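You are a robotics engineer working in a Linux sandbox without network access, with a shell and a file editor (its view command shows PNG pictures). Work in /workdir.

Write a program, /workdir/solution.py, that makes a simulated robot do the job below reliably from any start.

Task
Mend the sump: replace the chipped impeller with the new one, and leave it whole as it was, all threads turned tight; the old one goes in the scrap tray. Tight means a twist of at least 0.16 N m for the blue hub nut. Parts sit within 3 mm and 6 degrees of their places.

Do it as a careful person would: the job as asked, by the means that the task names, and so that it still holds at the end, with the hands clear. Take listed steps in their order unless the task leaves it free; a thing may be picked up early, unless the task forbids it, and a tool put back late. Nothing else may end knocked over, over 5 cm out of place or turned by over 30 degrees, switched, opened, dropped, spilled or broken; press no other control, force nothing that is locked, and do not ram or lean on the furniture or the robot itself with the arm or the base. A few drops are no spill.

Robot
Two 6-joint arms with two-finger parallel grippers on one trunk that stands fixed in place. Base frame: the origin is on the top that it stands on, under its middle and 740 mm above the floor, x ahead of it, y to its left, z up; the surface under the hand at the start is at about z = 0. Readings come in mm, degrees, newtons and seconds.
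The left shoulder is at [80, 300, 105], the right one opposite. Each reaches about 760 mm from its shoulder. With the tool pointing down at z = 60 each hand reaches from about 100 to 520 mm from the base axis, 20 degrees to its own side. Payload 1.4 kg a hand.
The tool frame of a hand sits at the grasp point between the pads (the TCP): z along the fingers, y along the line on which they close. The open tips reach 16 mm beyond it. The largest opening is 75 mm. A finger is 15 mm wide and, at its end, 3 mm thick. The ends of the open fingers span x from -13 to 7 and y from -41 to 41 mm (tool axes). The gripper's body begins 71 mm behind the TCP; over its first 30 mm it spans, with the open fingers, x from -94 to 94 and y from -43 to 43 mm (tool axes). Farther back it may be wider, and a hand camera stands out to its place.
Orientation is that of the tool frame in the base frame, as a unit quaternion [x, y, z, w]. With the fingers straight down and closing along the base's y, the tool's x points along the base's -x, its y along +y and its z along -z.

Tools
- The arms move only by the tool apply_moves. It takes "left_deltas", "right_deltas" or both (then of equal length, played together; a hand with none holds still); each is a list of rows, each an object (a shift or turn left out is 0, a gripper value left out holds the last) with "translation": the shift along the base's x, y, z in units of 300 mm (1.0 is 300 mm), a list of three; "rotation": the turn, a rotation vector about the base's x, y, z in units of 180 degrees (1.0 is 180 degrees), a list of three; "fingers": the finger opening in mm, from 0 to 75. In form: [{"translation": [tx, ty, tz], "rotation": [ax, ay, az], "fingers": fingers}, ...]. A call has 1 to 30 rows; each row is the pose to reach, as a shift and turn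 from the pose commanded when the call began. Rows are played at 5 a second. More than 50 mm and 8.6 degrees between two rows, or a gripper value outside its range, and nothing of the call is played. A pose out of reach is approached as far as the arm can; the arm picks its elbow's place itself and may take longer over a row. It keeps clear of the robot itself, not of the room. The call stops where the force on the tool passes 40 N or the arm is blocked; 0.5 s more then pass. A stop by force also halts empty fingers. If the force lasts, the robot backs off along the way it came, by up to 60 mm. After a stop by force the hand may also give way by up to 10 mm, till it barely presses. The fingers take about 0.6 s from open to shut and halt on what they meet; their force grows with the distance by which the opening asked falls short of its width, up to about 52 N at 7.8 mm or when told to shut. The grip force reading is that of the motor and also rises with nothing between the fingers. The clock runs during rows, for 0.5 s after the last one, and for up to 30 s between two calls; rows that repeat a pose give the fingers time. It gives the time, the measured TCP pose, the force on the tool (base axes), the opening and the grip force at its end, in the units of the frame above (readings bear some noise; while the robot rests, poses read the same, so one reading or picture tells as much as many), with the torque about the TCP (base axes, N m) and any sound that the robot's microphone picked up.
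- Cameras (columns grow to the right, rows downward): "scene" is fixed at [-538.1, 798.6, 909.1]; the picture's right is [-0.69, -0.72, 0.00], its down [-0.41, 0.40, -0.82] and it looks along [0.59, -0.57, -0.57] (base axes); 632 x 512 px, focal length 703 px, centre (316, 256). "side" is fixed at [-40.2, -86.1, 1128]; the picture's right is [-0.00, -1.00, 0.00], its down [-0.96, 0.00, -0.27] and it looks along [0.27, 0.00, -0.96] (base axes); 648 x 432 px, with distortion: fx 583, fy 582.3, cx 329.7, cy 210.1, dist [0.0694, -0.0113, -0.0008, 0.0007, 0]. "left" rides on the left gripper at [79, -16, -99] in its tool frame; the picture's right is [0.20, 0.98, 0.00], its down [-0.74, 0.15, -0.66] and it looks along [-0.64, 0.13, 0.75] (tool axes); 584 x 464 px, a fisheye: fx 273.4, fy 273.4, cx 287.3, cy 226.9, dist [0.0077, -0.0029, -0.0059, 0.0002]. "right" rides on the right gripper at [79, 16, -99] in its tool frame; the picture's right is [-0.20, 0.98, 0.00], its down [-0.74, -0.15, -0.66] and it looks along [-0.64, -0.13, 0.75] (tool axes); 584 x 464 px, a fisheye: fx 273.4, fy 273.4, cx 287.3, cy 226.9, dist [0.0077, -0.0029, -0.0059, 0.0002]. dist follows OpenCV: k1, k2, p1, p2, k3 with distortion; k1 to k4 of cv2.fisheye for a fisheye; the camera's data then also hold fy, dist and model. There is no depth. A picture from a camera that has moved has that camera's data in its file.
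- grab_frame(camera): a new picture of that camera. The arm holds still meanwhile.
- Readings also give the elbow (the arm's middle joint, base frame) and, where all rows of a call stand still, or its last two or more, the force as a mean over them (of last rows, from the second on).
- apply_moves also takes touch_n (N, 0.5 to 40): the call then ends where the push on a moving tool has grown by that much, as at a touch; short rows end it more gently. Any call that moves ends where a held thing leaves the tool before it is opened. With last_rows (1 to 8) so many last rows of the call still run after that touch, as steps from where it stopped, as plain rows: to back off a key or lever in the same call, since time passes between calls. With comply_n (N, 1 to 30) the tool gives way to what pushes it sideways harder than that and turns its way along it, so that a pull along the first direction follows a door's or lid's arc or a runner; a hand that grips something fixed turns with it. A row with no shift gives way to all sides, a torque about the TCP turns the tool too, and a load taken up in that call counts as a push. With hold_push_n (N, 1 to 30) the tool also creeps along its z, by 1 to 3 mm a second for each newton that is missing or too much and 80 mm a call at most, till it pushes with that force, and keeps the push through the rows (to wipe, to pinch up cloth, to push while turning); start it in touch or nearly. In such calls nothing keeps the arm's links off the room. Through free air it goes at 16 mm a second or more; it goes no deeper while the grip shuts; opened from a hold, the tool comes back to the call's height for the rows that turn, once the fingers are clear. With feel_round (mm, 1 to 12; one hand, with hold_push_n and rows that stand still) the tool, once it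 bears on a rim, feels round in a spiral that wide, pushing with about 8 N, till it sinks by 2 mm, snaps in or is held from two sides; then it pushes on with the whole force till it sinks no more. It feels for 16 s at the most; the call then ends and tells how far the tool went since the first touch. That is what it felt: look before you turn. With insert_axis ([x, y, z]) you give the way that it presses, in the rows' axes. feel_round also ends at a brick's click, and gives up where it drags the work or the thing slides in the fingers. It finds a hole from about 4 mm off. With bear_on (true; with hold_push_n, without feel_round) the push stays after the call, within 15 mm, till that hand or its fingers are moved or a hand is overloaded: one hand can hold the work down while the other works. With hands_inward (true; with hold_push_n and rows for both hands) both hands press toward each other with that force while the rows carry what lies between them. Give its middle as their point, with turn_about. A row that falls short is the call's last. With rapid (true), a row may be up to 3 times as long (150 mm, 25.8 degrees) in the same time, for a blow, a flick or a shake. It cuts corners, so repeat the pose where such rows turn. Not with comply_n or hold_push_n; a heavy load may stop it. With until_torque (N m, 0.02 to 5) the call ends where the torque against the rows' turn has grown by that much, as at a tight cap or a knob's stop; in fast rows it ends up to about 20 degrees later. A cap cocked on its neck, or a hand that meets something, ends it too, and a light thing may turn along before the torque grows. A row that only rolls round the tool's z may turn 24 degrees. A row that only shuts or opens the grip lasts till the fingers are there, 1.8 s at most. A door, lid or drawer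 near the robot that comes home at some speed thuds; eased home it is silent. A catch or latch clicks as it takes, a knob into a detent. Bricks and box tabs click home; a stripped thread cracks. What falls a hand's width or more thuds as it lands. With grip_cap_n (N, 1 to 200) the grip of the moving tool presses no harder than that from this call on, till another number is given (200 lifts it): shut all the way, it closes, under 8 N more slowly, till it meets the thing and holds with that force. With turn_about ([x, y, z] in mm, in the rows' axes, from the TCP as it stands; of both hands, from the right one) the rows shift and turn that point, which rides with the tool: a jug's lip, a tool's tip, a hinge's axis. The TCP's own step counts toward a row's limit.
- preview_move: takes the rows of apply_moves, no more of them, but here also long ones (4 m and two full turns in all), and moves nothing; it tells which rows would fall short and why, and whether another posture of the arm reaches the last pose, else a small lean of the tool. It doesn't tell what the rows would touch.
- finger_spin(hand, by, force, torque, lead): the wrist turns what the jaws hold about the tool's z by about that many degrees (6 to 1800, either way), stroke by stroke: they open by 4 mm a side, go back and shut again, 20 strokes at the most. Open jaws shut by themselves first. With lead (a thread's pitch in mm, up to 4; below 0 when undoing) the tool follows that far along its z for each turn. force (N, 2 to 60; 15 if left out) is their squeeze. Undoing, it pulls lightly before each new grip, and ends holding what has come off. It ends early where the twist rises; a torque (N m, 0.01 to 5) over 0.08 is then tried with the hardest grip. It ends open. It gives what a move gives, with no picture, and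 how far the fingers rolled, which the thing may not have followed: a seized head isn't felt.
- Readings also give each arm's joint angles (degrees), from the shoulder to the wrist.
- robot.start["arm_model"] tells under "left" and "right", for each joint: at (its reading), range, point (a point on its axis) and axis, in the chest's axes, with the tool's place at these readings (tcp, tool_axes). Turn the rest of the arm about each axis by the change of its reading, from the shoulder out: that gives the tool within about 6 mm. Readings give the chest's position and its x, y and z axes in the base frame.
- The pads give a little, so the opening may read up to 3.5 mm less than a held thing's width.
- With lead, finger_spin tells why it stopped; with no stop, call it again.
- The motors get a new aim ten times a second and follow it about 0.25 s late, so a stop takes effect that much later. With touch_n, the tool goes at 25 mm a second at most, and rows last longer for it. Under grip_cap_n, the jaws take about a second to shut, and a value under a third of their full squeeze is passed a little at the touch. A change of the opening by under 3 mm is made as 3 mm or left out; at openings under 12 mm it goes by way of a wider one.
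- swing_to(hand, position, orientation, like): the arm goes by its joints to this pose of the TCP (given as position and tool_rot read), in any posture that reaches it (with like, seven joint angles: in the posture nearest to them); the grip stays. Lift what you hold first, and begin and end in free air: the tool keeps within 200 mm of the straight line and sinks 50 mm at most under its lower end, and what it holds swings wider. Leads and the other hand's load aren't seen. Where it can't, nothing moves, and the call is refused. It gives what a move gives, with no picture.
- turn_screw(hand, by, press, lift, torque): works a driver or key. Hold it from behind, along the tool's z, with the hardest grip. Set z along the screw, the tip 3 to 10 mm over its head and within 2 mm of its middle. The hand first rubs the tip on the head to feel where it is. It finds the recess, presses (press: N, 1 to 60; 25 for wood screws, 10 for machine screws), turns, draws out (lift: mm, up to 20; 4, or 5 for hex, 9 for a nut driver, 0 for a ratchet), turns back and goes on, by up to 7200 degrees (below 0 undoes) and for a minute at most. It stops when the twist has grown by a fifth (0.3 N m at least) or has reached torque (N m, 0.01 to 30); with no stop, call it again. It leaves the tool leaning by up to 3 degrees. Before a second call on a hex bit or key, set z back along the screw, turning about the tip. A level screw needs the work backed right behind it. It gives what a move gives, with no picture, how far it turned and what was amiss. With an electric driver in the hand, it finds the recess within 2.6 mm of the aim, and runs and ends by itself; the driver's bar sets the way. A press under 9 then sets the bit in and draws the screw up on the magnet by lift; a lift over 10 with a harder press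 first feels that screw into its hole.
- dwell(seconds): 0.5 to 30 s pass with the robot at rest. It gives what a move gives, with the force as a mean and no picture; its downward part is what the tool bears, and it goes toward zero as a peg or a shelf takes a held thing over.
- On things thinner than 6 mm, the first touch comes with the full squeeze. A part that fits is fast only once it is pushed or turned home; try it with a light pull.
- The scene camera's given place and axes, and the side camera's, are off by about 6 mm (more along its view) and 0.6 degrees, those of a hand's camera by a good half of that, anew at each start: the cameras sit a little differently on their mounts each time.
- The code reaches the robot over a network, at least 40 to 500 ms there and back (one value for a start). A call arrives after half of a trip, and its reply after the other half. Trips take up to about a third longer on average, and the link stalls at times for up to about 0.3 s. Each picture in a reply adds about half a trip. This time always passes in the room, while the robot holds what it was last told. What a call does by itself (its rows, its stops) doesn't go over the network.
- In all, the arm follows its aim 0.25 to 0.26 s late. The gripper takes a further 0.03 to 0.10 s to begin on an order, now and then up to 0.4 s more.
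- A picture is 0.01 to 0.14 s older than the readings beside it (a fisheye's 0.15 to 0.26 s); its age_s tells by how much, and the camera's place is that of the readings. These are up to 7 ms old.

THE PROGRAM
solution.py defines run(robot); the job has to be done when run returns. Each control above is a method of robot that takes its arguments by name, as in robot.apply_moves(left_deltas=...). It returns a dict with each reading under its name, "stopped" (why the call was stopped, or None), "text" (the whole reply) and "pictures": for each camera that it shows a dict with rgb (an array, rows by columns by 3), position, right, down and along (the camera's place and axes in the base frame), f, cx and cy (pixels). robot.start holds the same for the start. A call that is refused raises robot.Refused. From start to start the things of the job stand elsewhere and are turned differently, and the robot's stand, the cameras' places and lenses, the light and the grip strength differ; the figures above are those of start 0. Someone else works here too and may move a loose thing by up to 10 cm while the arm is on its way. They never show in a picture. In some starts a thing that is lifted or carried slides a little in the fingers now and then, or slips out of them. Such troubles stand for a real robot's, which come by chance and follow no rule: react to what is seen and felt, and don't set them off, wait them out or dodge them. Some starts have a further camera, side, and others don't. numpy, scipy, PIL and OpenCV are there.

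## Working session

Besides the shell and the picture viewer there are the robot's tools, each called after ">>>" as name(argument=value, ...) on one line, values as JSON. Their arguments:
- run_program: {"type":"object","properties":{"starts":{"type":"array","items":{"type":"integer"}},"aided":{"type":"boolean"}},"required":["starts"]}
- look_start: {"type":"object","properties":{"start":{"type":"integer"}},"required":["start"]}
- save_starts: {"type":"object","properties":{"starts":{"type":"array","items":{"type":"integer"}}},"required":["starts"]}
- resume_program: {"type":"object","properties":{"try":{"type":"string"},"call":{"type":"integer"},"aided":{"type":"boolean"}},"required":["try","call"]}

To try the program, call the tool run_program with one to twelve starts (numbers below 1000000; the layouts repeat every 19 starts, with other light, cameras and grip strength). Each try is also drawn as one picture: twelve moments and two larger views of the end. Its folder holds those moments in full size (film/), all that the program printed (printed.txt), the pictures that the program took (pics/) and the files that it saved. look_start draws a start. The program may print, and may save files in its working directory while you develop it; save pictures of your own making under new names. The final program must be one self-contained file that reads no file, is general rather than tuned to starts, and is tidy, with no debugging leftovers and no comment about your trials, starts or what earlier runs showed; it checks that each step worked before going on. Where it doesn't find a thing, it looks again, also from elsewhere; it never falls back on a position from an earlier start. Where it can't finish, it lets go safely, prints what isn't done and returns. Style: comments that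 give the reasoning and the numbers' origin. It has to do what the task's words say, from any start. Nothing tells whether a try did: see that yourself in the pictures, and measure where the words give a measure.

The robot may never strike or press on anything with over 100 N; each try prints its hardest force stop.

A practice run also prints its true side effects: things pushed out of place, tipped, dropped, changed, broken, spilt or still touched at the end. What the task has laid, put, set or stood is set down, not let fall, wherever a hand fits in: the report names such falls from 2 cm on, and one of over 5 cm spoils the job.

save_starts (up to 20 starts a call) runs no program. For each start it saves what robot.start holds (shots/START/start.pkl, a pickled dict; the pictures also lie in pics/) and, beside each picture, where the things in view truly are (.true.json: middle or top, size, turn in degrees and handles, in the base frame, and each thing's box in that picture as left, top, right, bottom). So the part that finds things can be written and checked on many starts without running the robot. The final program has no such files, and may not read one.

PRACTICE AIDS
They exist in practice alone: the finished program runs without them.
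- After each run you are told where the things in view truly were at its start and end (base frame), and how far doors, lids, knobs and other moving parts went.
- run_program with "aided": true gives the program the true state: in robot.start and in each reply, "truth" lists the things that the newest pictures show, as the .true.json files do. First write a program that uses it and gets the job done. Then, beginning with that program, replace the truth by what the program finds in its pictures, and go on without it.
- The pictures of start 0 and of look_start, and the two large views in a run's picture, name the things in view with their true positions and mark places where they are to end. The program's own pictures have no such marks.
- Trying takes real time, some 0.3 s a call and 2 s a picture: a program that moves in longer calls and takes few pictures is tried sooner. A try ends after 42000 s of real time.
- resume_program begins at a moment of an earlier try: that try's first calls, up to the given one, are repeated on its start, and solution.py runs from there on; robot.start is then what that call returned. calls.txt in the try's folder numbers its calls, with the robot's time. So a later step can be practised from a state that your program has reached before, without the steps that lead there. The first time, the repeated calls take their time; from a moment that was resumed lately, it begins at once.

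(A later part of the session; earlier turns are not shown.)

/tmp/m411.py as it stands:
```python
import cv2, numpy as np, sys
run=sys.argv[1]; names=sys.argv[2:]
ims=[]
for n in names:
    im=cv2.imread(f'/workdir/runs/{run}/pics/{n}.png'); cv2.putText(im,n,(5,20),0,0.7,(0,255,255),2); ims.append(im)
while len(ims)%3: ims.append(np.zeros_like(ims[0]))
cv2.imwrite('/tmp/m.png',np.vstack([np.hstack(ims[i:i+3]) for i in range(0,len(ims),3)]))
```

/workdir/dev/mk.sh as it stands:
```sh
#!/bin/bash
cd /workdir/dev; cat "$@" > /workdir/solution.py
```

>>> run_program(starts=[108,214,411,412,414,501,502,503,504,505,506,507])

```text
start 108: the program ran to its end; ended at 1255 s after 766 calls; force stops 0; side effects: none; picture: runs/037_start108/film.png
truly, at the start (base frame, mm): new impeller middle [21.0, 173.0, 11.0], turned 14.0 degrees; filter screen middle [333.0, 110.0, 83.0], turned -90.0 degrees; spare spray arm middle [333.0, 110.0, 104.0], turned -90.0 degrees; blue hub nut middle [333.0, 110.0, 125.0], turned -90.0 degrees; scrap tray top [360.0, -156.0, 4.0], turned 61.0 degrees; scrap tray middle [360.0, -156.0, 13.0], turned -119.0 degrees; sump leaflet middle [563.0, -146.0, 133.0], turned -94.0 degrees; white key cap middle [398.0, 500.0, 14.0], turned -95.0 degrees; panel fascia middle [283.0, 525.0, 21.0], turned -92.0 degrees; purple key cap middle [398.0, 560.0, 14.0], turned -85.0 degrees; thumb nut middle [468.0, 590.0, 8.0], turned -90.0 degrees; grey bonnet middle [223.0, -550.0, 30.0], turned -90.0 degrees; red key cap middle [398.0, 620.0, 14.0], turned -100.0 degrees; thumb nut middle [468.0, 660.0, 8.0], turned -90.0 degrees; steel plunger middle [133.0, -568.0, 25.0], turned -90.0 degrees; green key cap middle [398.0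, 680.0, 14.0], turned -80.0 degrees
truly, at the end (base frame, mm): new impeller middle [333.0, 64.0, 58.0], turned 28.0 degrees; filter screen middle [333.0, 110.0, 83.0], turned -91.0 degrees; spare spray arm middle [333.0, 110.0, 104.0], turned -90.0 degrees; blue hub nut middle [333.0, 110.0, 125.0], turned 15.0 degrees; chipped impeller middle [361.0, -162.0, 15.0], turned -74.0 degrees; scrap tray top [360.0, -157.0, 4.0], turned 61.0 degrees; panel fascia middle [283.0, 525.0, 21.0], turned -92.0 degrees; grey bonnet middle [223.0, -550.0, 30.0], turned -90.0 degrees; white key cap middle [398.0, 500.0, 14.0], turned -95.0 degrees; scrap tray middle [360.0, -157.0, 13.0], turned -119.0 degrees; steel plunger middle [133.0, -568.0, 25.0], turned -90.0 degrees; purple key cap middle [398.0, 560.0, 14.0], turned -85.0 degrees; plunger block middle [133.0, -590.0, 8.0], turned -90.0 degrees; grey bonnet middle [223.0, -635.0, 30.0], turned -90.0 degrees; steel plunger middle [133.0, -612.0, 25.0], turned -90.0 degrees; red diaphragm middle [53.0, -560.0, 8.0], turned -90.0 degrees
The sump is mended.

start 214: the program ran to its end; ended at 1181 s after 604 calls; force stops 0; side effects: none; picture: runs/037_start214/film.png
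truly, at the start (base frame, mm): new impeller middle [64.0, 130.0, 11.0], turned 98.0 degrees; filter screen middle [233.0, 10.0, 83.0], turned -90.0 degrees; spare spray arm middle [233.0, 10.0, 104.0], turned -90.0 degrees; blue hub nut middle [233.0, 10.0, 125.0], turned -90.0 degrees; scrap tray top [238.0, -254.0, 4.0], turned 110.0 degrees; scrap tray middle [238.0, -254.0, 13.0], turned -70.0 degrees; white key cap middle [298.0, 400.0, 14.0], turned -95.0 degrees; sump leaflet middle [471.0, -210.0, 133.0], turned -88.0 degrees; purple key cap middle [298.0, 460.0, 14.0], turned -85.0 degrees; thumb nut middle [368.0, 490.0, 8.0], turned -90.0 degrees; panel fascia middle [183.0, 425.0, 21.0], turned -92.0 degrees; red key cap middle [298.0, 520.0, 14.0], turned -100.0 degrees; thumb nut middle [368.0, 560.0, 8.0], turned -90.0 degrees; green key cap middle [298.0, 580.0, 14.0], turned -80.0 degrees; grey bonnet middle [123.0, -650.0, 30.0], turned -90.0 degrees
truly, at the end (base frame, mm): new impeller middle [233.0, -36.0, 58.0], turned -52.0 degrees; filter screen middle [234.0, 10.0, 83.0], turned -90.0 degrees; spare spray arm middle [234.0, 10.0, 104.0], turned -90.0 degrees; blue hub nut middle [233.0, 10.0, 125.0], turned -22.0 degrees; chipped impeller middle [243.0, -257.0, 15.0], turned -85.0 degrees; scrap tray top [239.0, -254.0, 4.0], turned 110.0 degrees; white key cap middle [298.0, 400.0, 14.0], turned -95.0 degrees; panel fascia middle [183.0, 425.0, 21.0], turned -92.0 degrees; scrap tray middle [239.0, -254.0, 13.0], turned -70.0 degrees; sump leaflet middle [471.0, -210.0, 133.0], turned -88.0 degrees; grey bonnet middle [123.0, -650.0, 30.0], turned -90.0 degrees; steel plunger middle [33.0, -668.0, 25.0], turned -90.0 degrees; grey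 bonnet middle [123.0, -735.0, 30.0], turned -90.0 degrees
The sump is mended.

start 411: the program ran to its end; ended at 1246 s after 617 calls; force stops 0; side effects: none; picture: runs/037_start411/film.png
truly, at the start (base frame, mm): new impeller middle [28.0, 124.0, 11.0], turned -43.0 degrees; filter screen middle [233.0, 60.0, 83.0], turned -90.0 degrees; spare spray arm middle [233.0, 60.0, 104.0], turned -90.0 degrees; blue hub nut middle [233.0, 60.0, 125.0], turned -90.0 degrees; scrap tray top [292.0, -211.0, 4.0], turned 71.0 degrees; sump leaflet middle [516.0, -243.0, 133.0], turned -90.0 degrees; scrap tray middle [292.0, -211.0, 13.0], turned -109.0 degrees; white key cap middle [298.0, 450.0, 14.0], turned -95.0 degrees; purple key cap middle [298.0, 510.0, 14.0], turned -85.0 degrees; thumb nut middle [368.0, 540.0, 8.0], turned -90.0 degrees; panel fascia middle [183.0, 475.0, 21.0], turned -92.0 degrees; red key cap middle [298.0, 570.0, 14.0], turned -100.0 degrees; thumb nut middle [368.0, 610.0, 8.0], turned -90.0 degrees; green key cap middle [298.0, 630.0, 14.0], turned -80.0 degrees; grey bonnet middle [123.0, -600.0, 30.0], turned -90.0 degrees
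truly, at the end (base frame, mm): new impeller middle [233.0, 14.0, 58.0], turned -104.0 degrees; filter screen middle [233.0, 60.0, 83.0], turned -90.0 degrees; spare spray arm middle [233.0, 60.0, 104.0], turned -90.0 degrees; blue hub nut middle [233.0, 60.0, 125.0], turned -3.0 degrees; chipped impeller middle [294.0, -213.0, 15.0], turned -79.0 degrees; scrap tray top [292.0, -211.0, 4.0], turned 71.0 degrees; white key cap middle [298.0, 450.0, 14.0], turned -95.0 degrees; panel fascia middle [183.0, 475.0, 21.0], turned -92.0 degrees; scrap tray middle [292.0, -211.0, 13.0], turned -109.0 degrees; red key cap middle [298.0, 570.0, 14.0], turned -100.0 degrees; sump leaflet middle [516.0, -243.0, 133.0], turned -90.0 degrees; green key cap middle [298.0, 630.0, 14.0], turned -80.0 degrees; thumb nut middle [368.0, 610.0, 8.0], turned -90.0 degrees; grey bonnet middle [123.0, -600.0, 30.0], turned -90.0 degrees; steel plunger middle [33.0, -618.0, 25.0], turned -90.0 degrees; grey bonnet middle [123.0, -685.0, 30.0], turned -90.0 degrees
Trying again: the spray arm slipped out of the left hand.
The sump is mended.

start 412: the program ran to its end; ended at 1065 s after 746 calls; force stops 0; side effects: none; picture: runs/037_start412/film.png
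truly, at the start (base frame, mm): new impeller middle [21.0, 173.0, 11.0], turned 14.0 degrees; filter screen middle [333.0, 110.0, 83.0], turned -90.0 degrees; spare spray arm middle [333.0, 110.0, 104.0], turned -90.0 degrees; blue hub nut middle [333.0, 110.0, 125.0], turned -90.0 degrees; scrap tray top [360.0, -156.0, 4.0], turned 61.0 degrees; scrap tray middle [360.0, -156.0, 13.0], turned -119.0 degrees; sump leaflet middle [563.0, -146.0, 133.0], turned -94.0 degrees; white key cap middle [398.0, 500.0, 14.0], turned -95.0 degrees; panel fascia middle [283.0, 525.0, 21.0], turned -92.0 degrees; purple key cap middle [398.0, 560.0, 14.0], turned -85.0 degrees; thumb nut middle [468.0, 590.0, 8.0], turned -90.0 degrees; grey bonnet middle [223.0, -550.0, 30.0], turned -90.0 degrees; red key cap middle [398.0, 620.0, 14.0], turned -100.0 degrees; thumb nut middle [468.0, 660.0, 8.0], turned -90.0 degrees; steel plunger middle [133.0, -568.0, 25.0], turned -90.0 degrees; grey bonnet middle [223.0, -635.0, 30.0], turned -90.0 degrees
truly, at the end (base frame, mm): new impeller middle [333.0, 64.0, 58.0], turned -45.0 degrees; filter screen middle [333.0, 110.0, 83.0], turned -90.0 degrees; spare spray arm middle [333.0, 110.0, 104.0], turned -91.0 degrees; blue hub nut middle [333.0, 110.0, 125.0], turned 14.0 degrees; chipped impeller middle [362.0, -158.0, 15.0], turned -75.0 degrees; scrap tray top [360.0, -156.0, 4.0], turned 61.0 degrees; panel fascia middle [283.0, 525.0, 21.0], turned -92.0 degrees; white key cap middle [398.0, 500.0, 14.0], turned -95.0 degrees; grey bonnet middle [223.0, -550.0, 30.0], turned -90.0 degrees; scrap tray middle [360.0, -156.0, 13.0], turned -119.0 degrees; purple key cap middle [398.0, 560.0, 14.0], turned -85.0 degrees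; steel plunger middle [133.0, -568.0, 25.0], turned -90.0 degrees; plunger block middle [133.0, -590.0, 8.0], turned -90.0 degrees; grey bonnet middle [223.0, -635.0, 30.0], turned -90.0 degrees; steel plunger middle [133.0, -612.0, 25.0], turned -90.0 degrees; red key cap middle [398.0, 620.0, 14.0], turned -100.0 degrees
The sump is mended.

start 414: the program ran to its end; ended at 1045 s after 595 calls; force stops 0; side effects: none; picture: runs/037_start414/film.png
truly, at the start (base frame, mm): new impeller middle [219.0, 171.0, 11.0], turned 75.0 degrees; filter screen middle [283.0, 10.0, 83.0], turned -90.0 degrees; spare spray arm middle [283.0, 10.0, 104.0], turned -90.0 degrees; blue hub nut middle [283.0, 10.0, 125.0], turned -90.0 degrees; scrap tray top [258.0, -183.0, 4.0], turned 104.0 degrees; sump leaflet middle [541.0, -321.0, 133.0], turned -86.0 degrees; white key cap middle [348.0, 400.0, 14.0], turned -95.0 degrees; purple key cap middle [348.0, 460.0, 14.0], turned -85.0 degrees; scrap tray middle [258.0, -183.0, 13.0], turned -76.0 degrees; thumb nut middle [418.0, 490.0, 8.0], turned -90.0 degrees; panel fascia middle [233.0, 425.0, 21.0], turned -92.0 degrees; red key cap middle [348.0, 520.0, 14.0], turned -100.0 degrees; thumb nut middle [418.0, 560.0, 8.0], turned -90.0 degrees; green key cap middle [348.0, 580.0, 14.0], turned -80.0 degrees; grey bonnet middle [173.0, -650.0, 30.0], turned -90.0 degrees
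truly, at the end (base frame, mm): new impeller middle [283.0, -36.0, 58.0], turned 134.0 degrees; filter screen middle [283.0, 9.0, 83.0], turned -90.0 degrees; spare spray arm middle [283.0, 10.0, 104.0], turned -90.0 degrees; blue hub nut middle [283.0, 10.0, 125.0], turned 11.0 degrees; chipped impeller middle [264.0, -186.0, 15.0], turned -76.0 degrees; scrap tray top [258.0, -183.0, 4.0], turned 104.0 degrees; panel fascia middle [233.0, 425.0, 21.0], turned -92.0 degrees; white key cap middle [348.0, 400.0, 14.0], turned -95.0 degrees; scrap tray middle [258.0, -183.0, 13.0], turned -76.0 degrees; sump leaflet middle [541.0, -321.0, 133.0], turned -86.0 degrees; grey bonnet middle [173.0, -650.0, 30.0], turned -90.0 degrees; steel plunger middle [83.0, -668.0, 25.0], turned -90.0 degrees; plunger block middle [83.0, -690.0, 8.0], turned -90.0 degrees; grey bonnet middle [173.0, -735.0, 30.0], turned -90.0 degrees; steel plunger middle [83.0, -712.0, 25.0], turned -90.0 degrees; red diaphragm middle [3.0, -660.0, 8.0], turned -90.0 degrees
The sump is mended.

start 501: the program ran to its end; ended at 744 s after 427 calls; force stops 0; side effects: none; picture: runs/037_start501/film.png
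truly, at the start (base frame, mm): new impeller middle [224.0, 183.0, 11.0], turned -132.0 degrees; filter screen middle [233.0, 10.0, 83.0], turned -90.0 degrees; spare spray arm middle [233.0, 10.0, 104.0], turned -90.0 degrees; blue hub nut middle [233.0, 10.0, 125.0], turned -90.0 degrees; scrap tray top [234.0, -231.0, 4.0], turned 85.0 degrees; sump leaflet middle [479.0, -322.0, 133.0], turned -95.0 degrees; white key cap middle [298.0, 400.0, 14.0], turned -95.0 degrees; scrap tray middle [234.0, -231.0, 13.0], turned -95.0 degrees; purple key cap middle [298.0, 460.0, 14.0], turned -85.0 degrees; thumb nut middle [368.0, 490.0, 8.0], turned -90.0 degrees; panel fascia middle [183.0, 425.0, 21.0], turned -92.0 degrees; red key cap middle [298.0, 520.0, 14.0], turned -100.0 degrees; thumb nut middle [368.0, 560.0, 8.0], turned -90.0 degrees; green key cap middle [298.0, 580.0, 14.0], turned -80.0 degrees
truly, at the end (base frame, mm): new impeller middle [233.0, -36.0, 58.0], turned -87.0 degrees; filter screen middle [233.0, 10.0, 83.0], turned -90.0 degrees; spare spray arm middle [366.0, 111.0, 21.0], turned -59.0 degrees; blue hub nut middle [461.0, 190.0, 10.0], turned 3.0 degrees; chipped impeller middle [237.0, -235.0, 15.0], turned -80.0 degrees; scrap tray top [234.0, -231.0, 4.0], turned 85.0 degrees; white key cap middle [298.0, 400.0, 14.0], turned -95.0 degrees; panel fascia middle [183.0, 425.0, 21.0], turned -92.0 degrees; purple key cap middle [298.0, 460.0, 14.0], turned -85.0 degrees; scrap tray middle [234.0, -231.0, 13.0], turned -95.0 degrees; sump leaflet middle [479.0, -322.0, 133.0], turned -95.0 degrees; red key cap middle [298.0, 520.0, 14.0], turned -100.0 degrees; thumb nut middle [368.0, 490.0, 8.0], turned -90.0 degrees; green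 key cap middle [298.0, 580.0, 14.0], turned -80.0 degrees; thumb nut middle [368.0, 560.0, 8.0], turned -90.0 degrees; grey bonnet middle [123.0, -650.0, 30.0], turned -90.0 degrees
Trying again: the spray arm slipped out of the left hand.
Trying again: neither hand can take the spray arm.
Trying again: neither hand can take the spray arm.
Trying again: neither hand can take the spray arm.
Trying again: neither hand can take the spray arm.
Trying again: neither hand can take the spray arm.
Trying again: neither hand can take the spray arm.
Trying again: neither hand can take the spray arm.
Trying again: neither hand can take the spray arm.
Trying again: neither hand can take the spray arm.
Trying again: neither hand can take the spray arm.
Trying again: neither hand can take the spray arm.
Trying again: neither hand can take the spray arm.
Trying again: neither hand can take the spray arm.
Trying again: neither hand can take the spray arm.
Not in its place, or not fast: spray arm, hub nut

start 502: the program ran to its end; ended at 440 s after 206 calls; force stops 0; side effects: none; picture: runs/037_start502/film.png
truly, at the start (base frame, mm): new impeller middle [100.0, 114.0, 11.0], turned -22.0 degrees; filter screen middle [333.0, 10.0, 83.0], turned -90.0 degrees; spare spray arm middle [333.0, 10.0, 104.0], turned -90.0 degrees; blue hub nut middle [333.0, 10.0, 125.0], turned -90.0 degrees; scrap tray top [297.0, -162.0, 4.0], turned 87.0 degrees; white key cap middle [398.0, 400.0, 14.0], turned -95.0 degrees; purple key cap middle [398.0, 460.0, 14.0], turned -85.0 degrees; panel fascia middle [283.0, 425.0, 21.0], turned -92.0 degrees; scrap tray middle [297.0, -162.0, 13.0], turned -93.0 degrees; sump leaflet middle [603.0, -225.0, 133.0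], turned -94.0 degrees; thumb nut middle [468.0, 490.0, 8.0], turned -90.0 degrees; red key cap middle [398.0, 520.0, 14.0], turned -100.0 degrees; thumb nut middle [468.0, 560.0, 8.0], turned -90.0 degrees; green key cap middle [398.0, 580.0, 14.0], turned -80.0 degrees; grey bonnet middle [223.0, -650.0, 30.0], turned -90.0 degrees
truly, at the end (base frame, mm): new impeller middle [100.0, 114.0, 11.0], turned -22.0 degrees; filter screen middle [333.0, 10.0, 83.0], turned -90.0 degrees; spare spray arm middle [333.0, 10.0, 104.0], turned -90.0 degrees; blue hub nut middle [333.0, 10.0, 136.0], turned -94.0 degrees; scrap tray top [297.0, -162.0, 4.0], turned 87.0 degrees; panel fascia middle [283.0, 425.0, 21.0], turned -92.0 degrees; white key cap middle [398.0, 400.0, 14.0], turned -95.0 degrees; purple key cap middle [398.0, 460.0, 14.0], turned -85.0 degrees; scrap tray middle [297.0, -162.0, 13.0], turned -93.0 degrees; red key cap middle [398.0, 520.0, 14.0], turned -100.0 degrees; thumb nut middle [468.0, 490.0, 8.0], turned -90.0 degrees; green key cap middle [398.0, 580.0, 14.0], turned -80.0 degrees; thumb nut middle [468.0, 560.0, 8.0], turned -90.0 degrees; grey bonnet middle [223.0, -650.0, 30.0], turned -90.0 degrees; sump leaflet middle [603.0, -225.0, 133.0], turned -94.0 degrees; steel plunger middle [133.0, -668.0, 25.0], turned -90.0 degrees
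Trying again: the hub nut slipped out of the right hand.
Giving up: the hub nut is nowhere to be seen.
Not in its place, or not fast: chipped impeller, new impeller, filter screen, spray arm, hub nut

start 503: the program ran to its end; ended at 1068 s after 613 calls; force stops 0; side effects: none; picture: runs/037_start503/film.png
truly, at the start (base frame, mm): new impeller middle [143.0, 201.0, 11.0], turned 73.0 degrees; filter screen middle [333.0, 10.0, 83.0], turned -90.0 degrees; spare spray arm middle [333.0, 10.0, 104.0], turned -90.0 degrees; blue hub nut middle [333.0, 10.0, 125.0], turned -90.0 degrees; scrap tray top [387.0, -288.0, 4.0], turned 90.0 degrees; scrap tray middle [387.0, -288.0, 13.0], turned -90.0 degrees; white key cap middle [398.0, 400.0, 14.0], turned -95.0 degrees; sump leaflet middle [579.0, -276.0, 133.0], turned -93.0 degrees; purple key cap middle [398.0, 460.0, 14.0], turned -85.0 degrees; panel fascia middle [283.0, 425.0, 21.0], turned -92.0 degrees; thumb nut middle [468.0, 490.0, 8.0], turned -90.0 degrees; red key cap middle [398.0, 520.0, 14.0], turned -100.0 degrees; thumb nut middle [468.0, 560.0, 8.0], turned -90.0 degrees; green key cap middle [398.0, 580.0, 14.0], turned -80.0 degrees; grey bonnet middle [223.0, -650.0, 30.0], turned -90.0 degrees
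truly, at the end (base frame, mm): new impeller middle [333.0, -36.0, 58.0], turned 102.0 degrees; filter screen middle [332.0, 10.0, 83.0], turned -91.0 degrees; spare spray arm middle [333.0, 9.0, 104.0], turned -90.0 degrees; blue hub nut middle [333.0, 10.0, 125.0], turned 28.0 degrees; chipped impeller middle [389.0, -288.0, 15.0], turned -106.0 degrees; scrap tray top [387.0, -288.0, 4.0], turned 90.0 degrees; panel fascia middle [283.0, 425.0, 21.0], turned -92.0 degrees; scrap tray middle [387.0, -288.0, 13.0], turned -90.0 degrees; white key cap middle [398.0, 400.0, 14.0], turned -95.0 degrees; purple key cap middle [398.0, 460.0, 14.0], turned -85.0 degrees; sump leaflet middle [579.0, -276.0, 133.0], turned -93.0 degrees; green key cap middle [398.0, 580.0, 14.0], turned -80.0 degrees; grey bonnet middle [223.0, -650.0, 30.0], turned -90.0 degrees; steel plunger middle [133.0, -668.0, 25.0], turned -90.0 degrees; plunger block middle [133.0, -690.0, 8.0], turned -90.0 degrees; grey bonnet middle [223.0, -735.0, 30.0], turned -90.0 degrees
Trying again: the spray arm slipped out of the right hand.
The sump is mended.

start 504: the program ran to its end; ended at 1106 s after 573 calls; force stops 0; side effects: none; picture: runs/037_start504/film.png
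truly, at the start (base frame, mm): new impeller middle [159.0, 127.0, 11.0], turned 118.0 degrees; filter screen middle [233.0, -90.0, 83.0], turned -90.0 degrees; spare spray arm middle [233.0, -90.0, 104.0], turned -90.0 degrees; blue hub nut middle [233.0, -90.0, 125.0], turned -90.0 degrees; scrap tray top [238.0, -326.0, 4.0], turned 57.0 degrees; white key cap middle [298.0, 300.0, 14.0], turned -95.0 degrees; scrap tray middle [238.0, -326.0, 13.0], turned -123.0 degrees; thumb nut middle [368.0, 390.0, 8.0], turned -90.0 degrees; purple key cap middle [298.0, 360.0, 14.0], turned -85.0 degrees; sump leaflet middle [467.0, -324.0, 133.0], turned -85.0 degrees; red key cap middle [298.0, 420.0, 14.0], turned -100.0 degrees; thumb nut middle [368.0, 460.0, 8.0], turned -90.0 degrees; green key cap middle [298.0, 480.0, 14.0], turned -80.0 degrees; panel fascia middle [183.0, 325.0, 21.0], turned -92.0 degrees; panel leaflet middle [522.0, 650.0, 133.0], turned -90.0 degrees
truly, at the end (base frame, mm): new impeller middle [233.0, -136.0, 58.0], turned 87.0 degrees; filter screen middle [233.0, -90.0, 83.0], turned -90.0 degrees; spare spray arm middle [233.0, -90.0, 104.0], turned -90.0 degrees; blue hub nut middle [233.0, -90.0, 125.0], turned 13.0 degrees; chipped impeller middle [237.0, -328.0, 15.0], turned -109.0 degrees; scrap tray top [238.0, -326.0, 4.0], turned 57.0 degrees; purple key cap middle [298.0, 360.0, 14.0], turned -85.0 degrees; scrap tray middle [238.0, -326.0, 13.0], turned -123.0 degrees; white key cap middle [298.0, 300.0, 14.0], turned -95.0 degrees; red key cap middle [298.0, 420.0, 14.0], turned -100.0 degrees; thumb nut middle [368.0, 390.0, 8.0], turned -90.0 degrees; panel fascia middle [183.0, 325.0, 21.0], turned -92.0 degrees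; sump leaflet middle [467.0, -324.0, 133.0], turned -85.0 degrees; green key cap middle [298.0, 480.0, 14.0], turned -80.0 degrees; thumb nut middle [368.0, 460.0, 8.0], turned -90.0 degrees; panel leaflet middle [522.0, 650.0, 133.0], turned -90.0 degrees
The sump is mended.

start 505: the program ran to its end; ended at 1070 s after 616 calls; force stops 0; side effects: none; picture: runs/037_start505/film.png
truly, at the start (base frame, mm): new impeller middle [273.0, 170.0, 11.0], turned 82.0 degrees; filter screen middle [233.0, 10.0, 83.0], turned -90.0 degrees; spare spray arm middle [233.0, 10.0, 104.0], turned -90.0 degrees; blue hub nut middle [233.0, 10.0, 125.0], turned -90.0 degrees; scrap tray top [281.0, -179.0, 4.0], turned 96.0 degrees; sump leaflet middle [512.0, -341.0, 133.0], turned -89.0 degrees; white key cap middle [298.0, 400.0, 14.0], turned -95.0 degrees; scrap tray middle [281.0, -179.0, 13.0], turned -84.0 degrees; purple key cap middle [298.0, 460.0, 14.0], turned -85.0 degrees; thumb nut middle [368.0, 490.0, 8.0], turned -90.0 degrees; panel fascia middle [183.0, 425.0, 21.0], turned -92.0 degrees; red key cap middle [298.0, 520.0, 14.0], turned -100.0 degrees; thumb nut middle [368.0, 560.0, 8.0], turned -90.0 degrees; green key cap middle [298.0, 580.0, 14.0], turned -80.0 degrees
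truly, at the end (base frame, mm): new impeller middle [233.0, -36.0, 58.0], turned 127.0 degrees; filter screen middle [234.0, 10.0, 83.0], turned -90.0 degrees; spare spray arm middle [233.0, 10.0, 104.0], turned -90.0 degrees; blue hub nut middle [233.0, 10.0, 125.0], turned 9.0 degrees; chipped impeller middle [283.0, -182.0, 15.0], turned -85.0 degrees; scrap tray top [281.0, -179.0, 4.0], turned 96.0 degrees; white key cap middle [298.0, 400.0, 14.0], turned -95.0 degrees; panel fascia middle [183.0, 425.0, 21.0], turned -92.0 degrees; purple key cap middle [298.0, 460.0, 14.0], turned -85.0 degrees; red key cap middle [298.0, 520.0, 14.0], turned -100.0 degrees; thumb nut middle [368.0, 490.0, 8.0], turned -90.0 degrees; scrap tray middle [281.0, -179.0, 13.0], turned -84.0 degrees; sump leaflet middle [512.0, -341.0, 133.0], turned -89.0 degrees; grey bonnet middle [123.0, -650.0, 30.0], turned -90.0 degrees; steel plunger middle [33.0, -668.0, 25.0], turned -90.0 degrees; grey bonnet middle [123.0, -735.0, 30.0], turned -90.0 degrees
The sump is mended.

start 506: the program ran to its end; ended at 1031 s after 605 calls; force stops 0; side effects: none; picture: runs/037_start506/film.png
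truly, at the start (base frame, mm): new impeller middle [28.0, 124.0, 11.0], turned -43.0 degrees; filter screen middle [233.0, 60.0, 83.0], turned -90.0 degrees; spare spray arm middle [233.0, 60.0, 104.0], turned -90.0 degrees; blue hub nut middle [233.0, 60.0, 125.0], turned -90.0 degrees; scrap tray top [292.0, -211.0, 4.0], turned 71.0 degrees; sump leaflet middle [516.0, -243.0, 133.0], turned -90.0 degrees; scrap tray middle [292.0, -211.0, 13.0], turned -109.0 degrees; white key cap middle [298.0, 450.0, 14.0], turned -95.0 degrees; purple key cap middle [298.0, 510.0, 14.0], turned -85.0 degrees; thumb nut middle [368.0, 540.0, 8.0], turned -90.0 degrees; panel fascia middle [183.0, 475.0, 21.0], turned -92.0 degrees; red key cap middle [298.0, 570.0, 14.0], turned -100.0 degrees; thumb nut middle [368.0, 610.0, 8.0], turned -90.0 degrees; green key cap middle [298.0, 630.0, 14.0], turned -80.0 degrees; grey bonnet middle [123.0, -600.0, 30.0], turned -90.0 degrees
truly, at the end (base frame, mm): new impeller middle [233.0, 14.0, 58.0], turned -103.0 degrees; filter screen middle [233.0, 59.0, 83.0], turned -89.0 degrees; spare spray arm middle [233.0, 59.0, 104.0], turned -90.0 degrees; blue hub nut middle [233.0, 60.0, 125.0], turned 9.0 degrees; chipped impeller middle [293.0, -213.0, 15.0], turned -79.0 degrees; scrap tray top [292.0, -211.0, 4.0], turned 71.0 degrees; white key cap middle [298.0, 450.0, 14.0], turned -95.0 degrees; panel fascia middle [183.0, 475.0, 21.0], turned -92.0 degrees; scrap tray middle [292.0, -211.0, 13.0], turned -109.0 degrees; purple key cap middle [298.0, 510.0, 14.0], turned -85.0 degrees; thumb nut middle [368.0, 540.0, 8.0], turned -90.0 degrees; red key cap middle [298.0, 570.0, 14.0], turned -100.0 degrees; sump leaflet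 middle [516.0, -243.0, 133.0], turned -90.0 degrees; green key cap middle [298.0, 630.0, 14.0], turned -80.0 degrees; thumb nut middle [368.0, 610.0, 8.0], turned -90.0 degrees; grey bonnet middle [123.0, -600.0, 30.0], turned -90.0 degrees
The sump is mended.

start 507: the program ran to its end; ended at 1044 s after 751 calls; force stops 0; side effects: none; picture: runs/037_start507/film.png
truly, at the start (base frame, mm): new impeller middle [21.0, 173.0, 11.0], turned 14.0 degrees; filter screen middle [333.0, 110.0, 83.0], turned -90.0 degrees; spare spray arm middle [333.0, 110.0, 104.0], turned -90.0 degrees; blue hub nut middle [333.0, 110.0, 125.0], turned -90.0 degrees; scrap tray top [360.0, -156.0, 4.0], turned 61.0 degrees; scrap tray middle [360.0, -156.0, 13.0], turned -119.0 degrees; sump leaflet middle [563.0, -146.0, 133.0], turned -94.0 degrees; white key cap middle [398.0, 500.0, 14.0], turned -95.0 degrees; panel fascia middle [283.0, 525.0, 21.0], turned -92.0 degrees; purple key cap middle [398.0, 560.0, 14.0], turned -85.0 degrees; thumb nut middle [468.0, 590.0, 8.0], turned -90.0 degrees; grey bonnet middle [223.0, -550.0, 30.0], turned -90.0 degrees; red key cap middle [398.0, 620.0, 14.0], turned -100.0 degrees; thumb nut middle [468.0, 660.0, 8.0], turned -90.0 degrees; steel plunger middle [133.0, -568.0, 25.0], turned -90.0 degrees; grey bonnet middle [223.0, -635.0, 30.0], turned -90.0 degrees
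truly, at the end (base frame, mm): new impeller middle [333.0, 64.0, 58.0], turned 29.0 degrees; filter screen middle [333.0, 110.0, 83.0], turned -90.0 degrees; spare spray arm middle [333.0, 110.0, 104.0], turned -90.0 degrees; blue hub nut middle [333.0, 110.0, 125.0], turned 10.0 degrees; chipped impeller middle [360.0, -159.0, 15.0], turned -74.0 degrees; scrap tray top [360.0, -157.0, 4.0], turned 61.0 degrees; panel fascia middle [283.0, 525.0, 21.0], turned -92.0 degrees; grey bonnet middle [223.0, -550.0, 30.0], turned -90.0 degrees; white key cap middle [398.0, 500.0, 14.0], turned -95.0 degrees; scrap tray middle [360.0, -157.0, 13.0], turned -119.0 degrees; purple key cap middle [398.0, 560.0, 14.0], turned -85.0 degrees; steel plunger middle [133.0, -568.0, 25.0], turned -90.0 degrees; plunger block middle [133.0, -590.0, 8.0], turned -90.0 degrees; grey bonnet middle [223.0, -635.0, 30.0], turned -90.0 degrees; steel plunger middle [133.0, -612.0, 25.0], turned -90.0 degrees; red key cap middle [398.0, 620.0, 14.0], turned -100.0 degrees
The sump is mended.
```

```bash
cd /workdir; for s in 501 502; do ls runs/037_start$s/pics/*.png | xargs -n1 basename | sed 's/.png//' | tr '\n' ' '; echo; done; N=$(ls runs/037_start501/pics/*.png | xargs -n1 basename | sed 's/.png//' | tail -6 | tr '\n' ' '); python3 /tmp/m411.py 037_start501 $N; cp /tmp/m.png /tmp/m1.png; tail -22 runs/037_start501/calls.txt | tr '\n' ';'
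```

```text
000_left 000_right 000_scene 000_side 006_left 010_left 013_left 017_left 021_left 024_right 028_right 032_right 035_right 039_right 054_left 064_left 197_left 200_left 209_left 214_left 222_left 233_left 236_left 244_left 249_left 257_left 268_left 271_left 279_left 288_right 302_right 306_right 309_right 318_right 326_left 338_left 341_left 347_left 374_left 382_left 394_left 397_left 401_left 413_left 422_left 433_left 440_left 445_left 
000_left 000_right 000_scene 000_side 006_left 010_left 013_left 017_left 020_left 024_right 028_right 031_right 035_right 039_right 051_right 061_right 202_left 206_left 212_right 216_left 219_left 223_left 226_left 229_left 232_right 235_right 238_right 242_right 245_right 
406 715.5 s apply_moves;407 716.6 s apply_moves;408 718.2 s apply_moves;409 719.3 s apply_moves;410 720.9 s apply_moves;411 722.1 s apply_moves;412 723.7 s apply_moves;413 724.8 s apply_moves;414 726.4 s apply_moves;415 727.5 s apply_moves;416 729.0 s apply_moves;417 730.2 s apply_moves;418 731.7 s apply_moves;419 732.9 s apply_moves;420 734.5 s apply_moves;421 735.6 s apply_moves;422 737.2 s apply_moves;423 738.4 s apply_moves;424 740.0 s apply_moves;425 741.1 s apply_moves;426 742.6 s apply_moves;427 743.8 s apply_moves;
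```

View /tmp/m1.png

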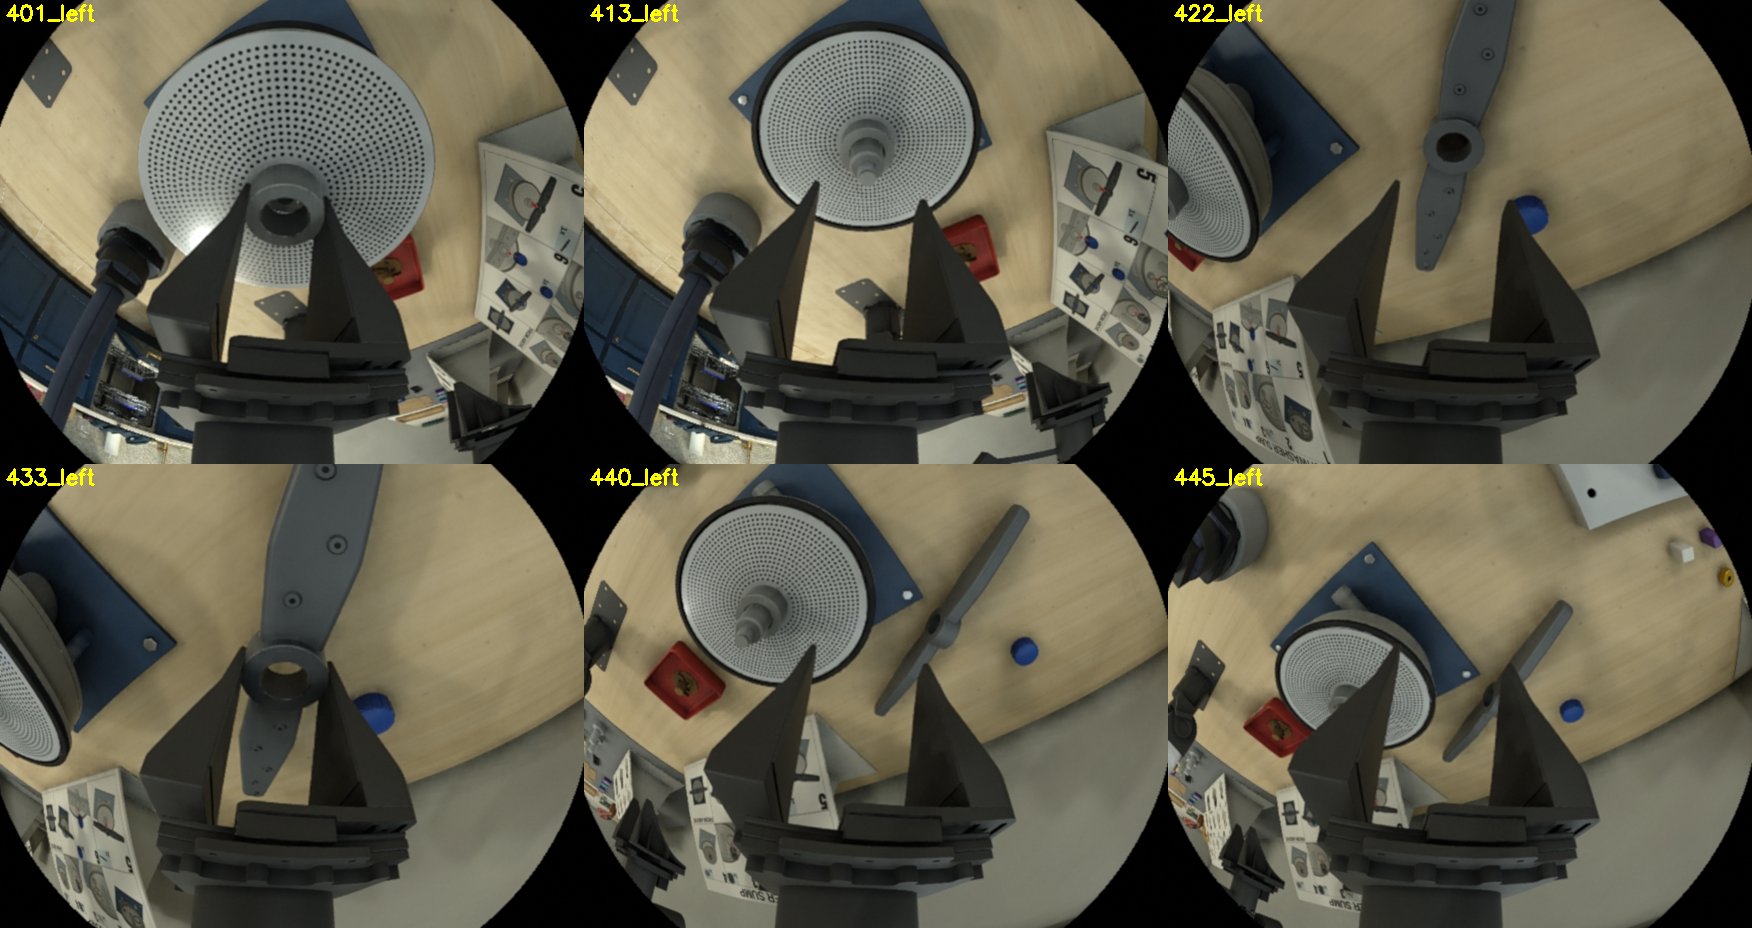

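```bash
cd /workdir; python3 /tmp/m411.py 037_start502 061_right 202_left 206_left 212_right 216_left 219_left; tail -60 runs/037_start502/calls.txt | tr '\n' ';' | sed 's/apply_moves/am/g'
```

```text
147 332.7 s am;148 338.1 s am;149 338.9 s am;150 340.2 s am;151 346.0 s am;152 347.4 s am;153 353.1 s am;154 353.9 s am;155 355.1 s am;156 360.7 s am;157 361.5 s am;158 362.9 s am;159 368.1 s am;160 369.5 s am;161 370.3 s am;162 376.1 s am;163 376.3 s preview_move;164 380.9 s am;165 382.0 s dwell;166 382.1 s grab_frame;167 382.4 s preview_move;168 384.4 s am;169 385.4 s dwell;170 385.5 s grab_frame;171 389.8 s am;172 389.9 s preview_move;173 394.4 s am;174 395.4 s dwell;175 395.5 s grab_frame;176 400.1 s am;177 402.9 s am;178 403.9 s dwell;179 404.0 s grab_frame;180 406.9 s am;181 408.0 s dwell;182 408.1 s grab_frame;183 410.8 s am;184 411.9 s dwell;185 412.0 s grab_frame;186 414.9 s am;187 416.0 s dwell;188 416.1 s grab_frame;189 419.0 s am;190 420.1 s dwell;191 420.2 s grab_frame;192 423.0 s am;193 424.0 s dwell;194 424.1 s grab_frame;195 427.0 s am;196 428.1 s dwell;197 428.2 s grab_frame;198 430.9 s am;199 432.0 s dwell;200 432.1 s grab_frame;201 435.0 s am;202 436.1 s dwell;203 436.1 s grab_frame;204 438.8 s am;205 439.9 s dwell;206 440.0 s grab_frame;
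```

View /tmp/m.png

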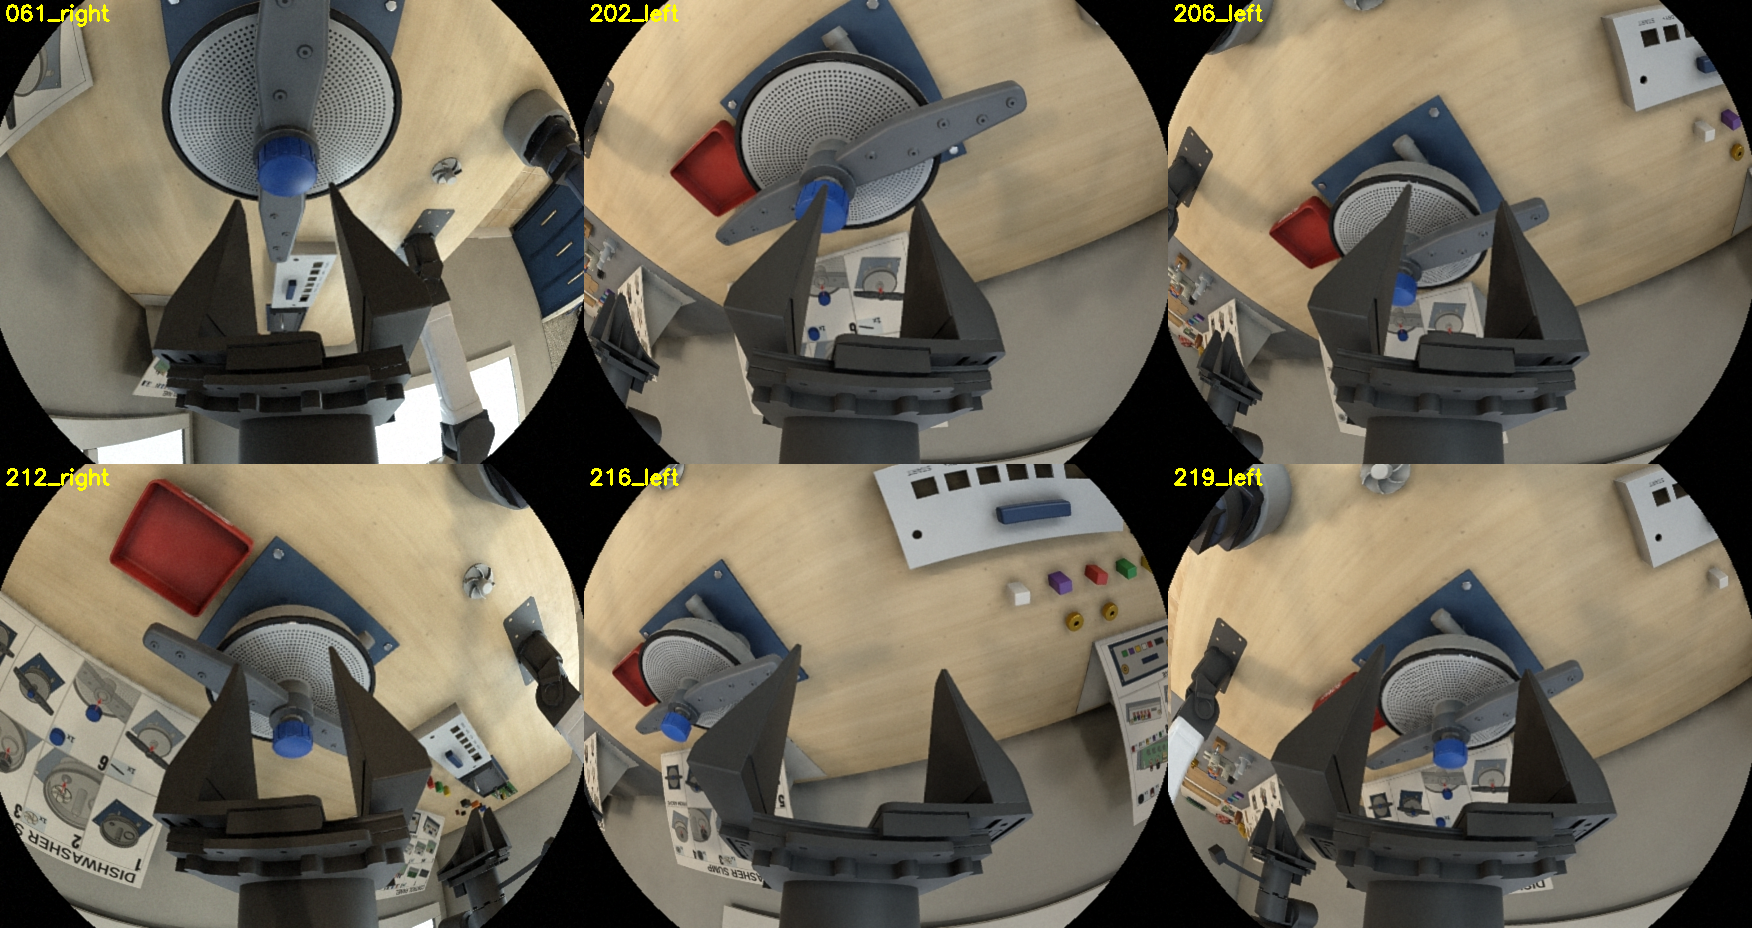

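```bash
cd /workdir/src; cat d_drop.py; cat off.py; cat mk.sh; sed -n 80,160p p1_geometry.py
```

```text
# ---- dev: open the fingers on purpose over the sump, to try the recovery ----
_lift = Job.lift; _drops = [0]
def _dropping_lift(self, hand):
    b = self.bench; part = hand.held
    x = [t for t in b.robot.start['truth'] if 'new impeller' in t['name']][0]['centre'][0]
    target = [b.nut, b.arm, b.screen, b.old][SCENARIO.get(round(x), 3)]
    if part is target and on_sump(hand.held_pose) and _drops[0] < 3:
        _drops[0] += 1
        hand.slide(raised(hand.pose, [28, 20, 34][_drops[0] - 1] if part is not b.nut else 5 + 4 * _drops[0]), pace=10)
        held, hand.held = hand.held, None
        hand.set_fingers(part.hub + 4); hand.set_fingers(0); hand.held = held
        log('STEP DROP', part.name); hand.check_hold()
    _lift(self, hand)
Job.lift = _dropping_lift
SCENARIO = {83: 0, 311: 0, 248: 1, 446: 1, 109: 1, 64: 2, 176: 2}
_adv = Job.advance
def _adv2(self):
    if _drops[0] and not any(h.held for h in self.hands):
        b = self.bench
        x = [t for t in b.robot.start['truth'] if 'new impeller' in t['name']][0]['centre'][0]
        target = [b.nut, b.arm, b.screen, b.old][SCENARIO.get(round(x), 3)]
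        if target.state != 'lost' and not target.aboard: self.make_way(); self.done = True; return
    _adv(self)
Job.advance = _adv2
_fa = Bench.find_aboard
def _logged_fa(self, part, view):
    n = len(_fits); t = time.process_time(); ok = _fa(self, part, view); best = max(_fits[n:], key=lambda f: int(f.split('/')[1].split()[0])); del _fits[n:]
    log('STEP   ABOARD', part.name, ok, part.pose[:3, 3].round(1), part.pose[:3, 2], best, f'cpu {time.process_time() - t:.1f}', [(t['centre'], t['yaw'], t['tilt']) for t in self.reply['truth'] if t['name'].endswith(part.name)]); return ok
Bench.find_aboard = _logged_fa
# offline helpers
import os; os.environ['OMP_NUM_THREADS']='1'; os.environ['OPENBLAS_NUM_THREADS']='1'
import glob,pickle,sys,time
for _f in sorted(glob.glob('/workdir/src/p[0-9]*.py')): exec(compile(open(_f).read(),_f,'exec'))
np.set_printoptions(suppress=True,linewidth=200,precision=2)
def draw(m,img=None,sc=1,window=2):
    v=m.view
    if img is None: img=cv2.resize(np.uint8(np.clip(v.image,0,255))[...,::-1],None,fx=sc,fy=sc,interpolation=cv2.INTER_CUBIC)
    P,uv,n,t=m.outline()
    if not len(P): return img
    o,c=v.edge_offsets(uv,n,t,window)
    for p,a,b in zip(uv,o,c):
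        cv2.circle(img,tuple(np.int32(((p+.5)*sc-.5)*16)),16,(0,255,0) if b>.035 and abs(a)<1 else (0,0,255),-1,cv2.LINE_AA,4)
    return img
def mont(ims,cols,f='/tmp/m.png'):
    ims=list(ims)
    while len(ims)%cols: ims.append(ims[0]*0)
    cv2.imwrite(f,np.vstack([np.hstack(ims[i:i+cols]) for i in range(0,len(ims),cols)]))
def find_mount(view,name,w):
    eye=camera_mount(name); e=finger_edges(w)
    m=Match(view,eye,lambda _:[(e,[])],np.eye(4),view.blind)
    m.seek(lattice(*[np.arange(-8,8.1)]*3),eye[:3,3],2.5).fit([3,3,3,.25,.25,.25],eye[:3,3],(4,3,2,2))
    return inverse(m.pose)@eye,m
def old_snap(f,closed=True,st=0):
    h='left' if 'left' in f else 'right'
    d=pickle.load(open(f'/workdir/shots/{st}/start.pkl','rb')); M,_=find_mount(View(d['pictures'][h]),h,74.9)
    e=pickle.load(open(f'/workdir/runs/{f}.pkl','rb')); v=View(e['pic']); mk=v.covered(v.blind,hand_solids(e['w']),inverse(M))
    dq=np.array({'left':[-.41,.75,-.39,1.28,.13,-1.94],'right':[-0.41,1.16,-0.94,2.25,1.27,-2.09]}[h])
    T=frame((-283,-60,0))@Chain(d,h).forward(e['q']+dq)[0]
    m=Match(v,T@M,lambda eye:sump_layers(eye,closed),np.eye(4),mk).fit([4,4,4,.5,.5,.5],T[:3,3],(8,5,3,2,2))
    T=inverse(m.pose)@T
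    return v,T,M,mk,m,e
def top(v,eye,c,z,half,res):
    G=lattice(np.arange(-half[0],half[0],res),np.arange(-half[1],half[1],res),[z]).reshape(len(np.arange(-half[0],half[0],res)),-1,3)
    return sample(v.image,v.pixels(placed(inverse(eye)@c,G)))
def load_view(f):
    e=pickle.load(open(f,'rb')); pic=dict(e['pic']); pic['rgb']=cv2.imdecode(pic['rgb'],1)
    v=View(pic); v.e=e; v.eye=e['eye']; v.wood=e['wood']; v.hand=e['hand']; v.sighted=e['sighted']
    v.mask=v.covered(v.blind,hand_solids(e['w']),inverse(e['mount']))
    return v
class FakeRobot:
    def __init__(s,st): s.start=pickle.load(open(f'/workdir/shots/{st}/start.pkl','rb'))
def mapimg(a): return np.ascontiguousarray(a[::-1,::-1])
#!/bin/bash
cd /workdir/src; cat p[0-9]*.py "$@" > /workdir/solution.py; python3 -m py_compile /workdir/solution.py

def slant_of(pose):
    """How far a part's axis is from upright."""
    return np.degrees(np.arccos(np.clip(pose[2, 2], -1, 1)))


def upright(place, yaw=0.0):
    return frame(place, spin(z=yaw))


def turned(pose, angle):
    """The pose after a turn about its own z axis."""
    return pose @ upright((0, 0, 0), angle)


def pointing(place, yaw, tilt=0.0):
    """A tool pose with the fingers down, tilted about their closing line away from the camera."""
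    return frame(place, spin(z=yaw) @ spin(y=180 - tilt))


def heading(angles):
    """Level unit vectors."""
    angles = np.radians(angles)
    return np.stack([np.cos(angles), np.sin(angles), 0 * angles], -1)


def bearing_of(vector):
    return np.degrees(np.arctan2(vector[1], vector[0]))


def lattice(*ranges):
    return np.stack(np.meshgrid(*ranges, indexing='ij'), -1).reshape(-1, len(ranges))


class Chain:
    """The kinematics of one arm in the base frame, from the model that the robot gives."""

    MOVING = [0, 1, 3, 4, 5, 6]  # the third of the seven joints is a dummy

    def __init__(self, start, name):
        model = start['arm_model'][name]
        chest = frame(start['chest position'], np.array(start['chest axes']).T)
        self.home = np.array(model['at'])[self.MOVING]
        self.limits = np.array(model['range'])[self.MOVING]
        self.points = placed(chest, np.array(model['point'])[self.MOVING])
        self.axes = np.array(model['axis'])[self.MOVING] @ chest[:3, :3].T
        self.axes /= np.linalg.norm(self.axes, axis=1, keepdims=True)
        u, _, v = np.linalg.svd(np.array(model['tool_axes']).T)
        self.tool = chest @ frame(model['tcp'], u @ v)

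    def forward(self, joints):
        """The tool's pose, and its step for each degree of each joint."""
        turn, shift, axes, points = np.eye(3), np.zeros(3), [], []
        for axis, point, angle in zip(self.axes, self.points, joints - self.home):
            axes.append(turn @ axis)
            points.append(turn @ point + shift)
            turn = turn @ spin(*(axis * angle))
            shift = points[-1] - turn @ point
        pose = frame(shift, turn) @ self.tool
        sweep = np.radians(np.cross(axes, pose[:3, 3] - np.array(points)))
        return pose, np.hstack([sweep, axes]).T

    def backward(self, pose):
        """The joint angles for a pose with the elbow up, or None if there are none."""
        bearing = bearing_of(pose[:3, 3] - self.points[0])
        joints = self.home.copy()
        joints[0] = bearing * self.axes[0, 2]
        joints[5] = wrapped(yaw_of(pose) - bearing) * np.sign(self.axes[5, 2])
        scale = np.repeat([1, 4], 3)  # a degree counts as much as 4 mm
        for _ in range(25):
            here, slope = self.forward(joints)
            error, slope = step(here, pose) * scale, slope * scale[:, None]
            if np.abs(error).max() < 0.02:
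                return joints
            change = np.linalg.solve(slope.T @ slope + 0.01 * np.eye(6), slope.T @ error)
            joints = joints + change * min(1, 25 / np.abs(change).max())
        return None
```

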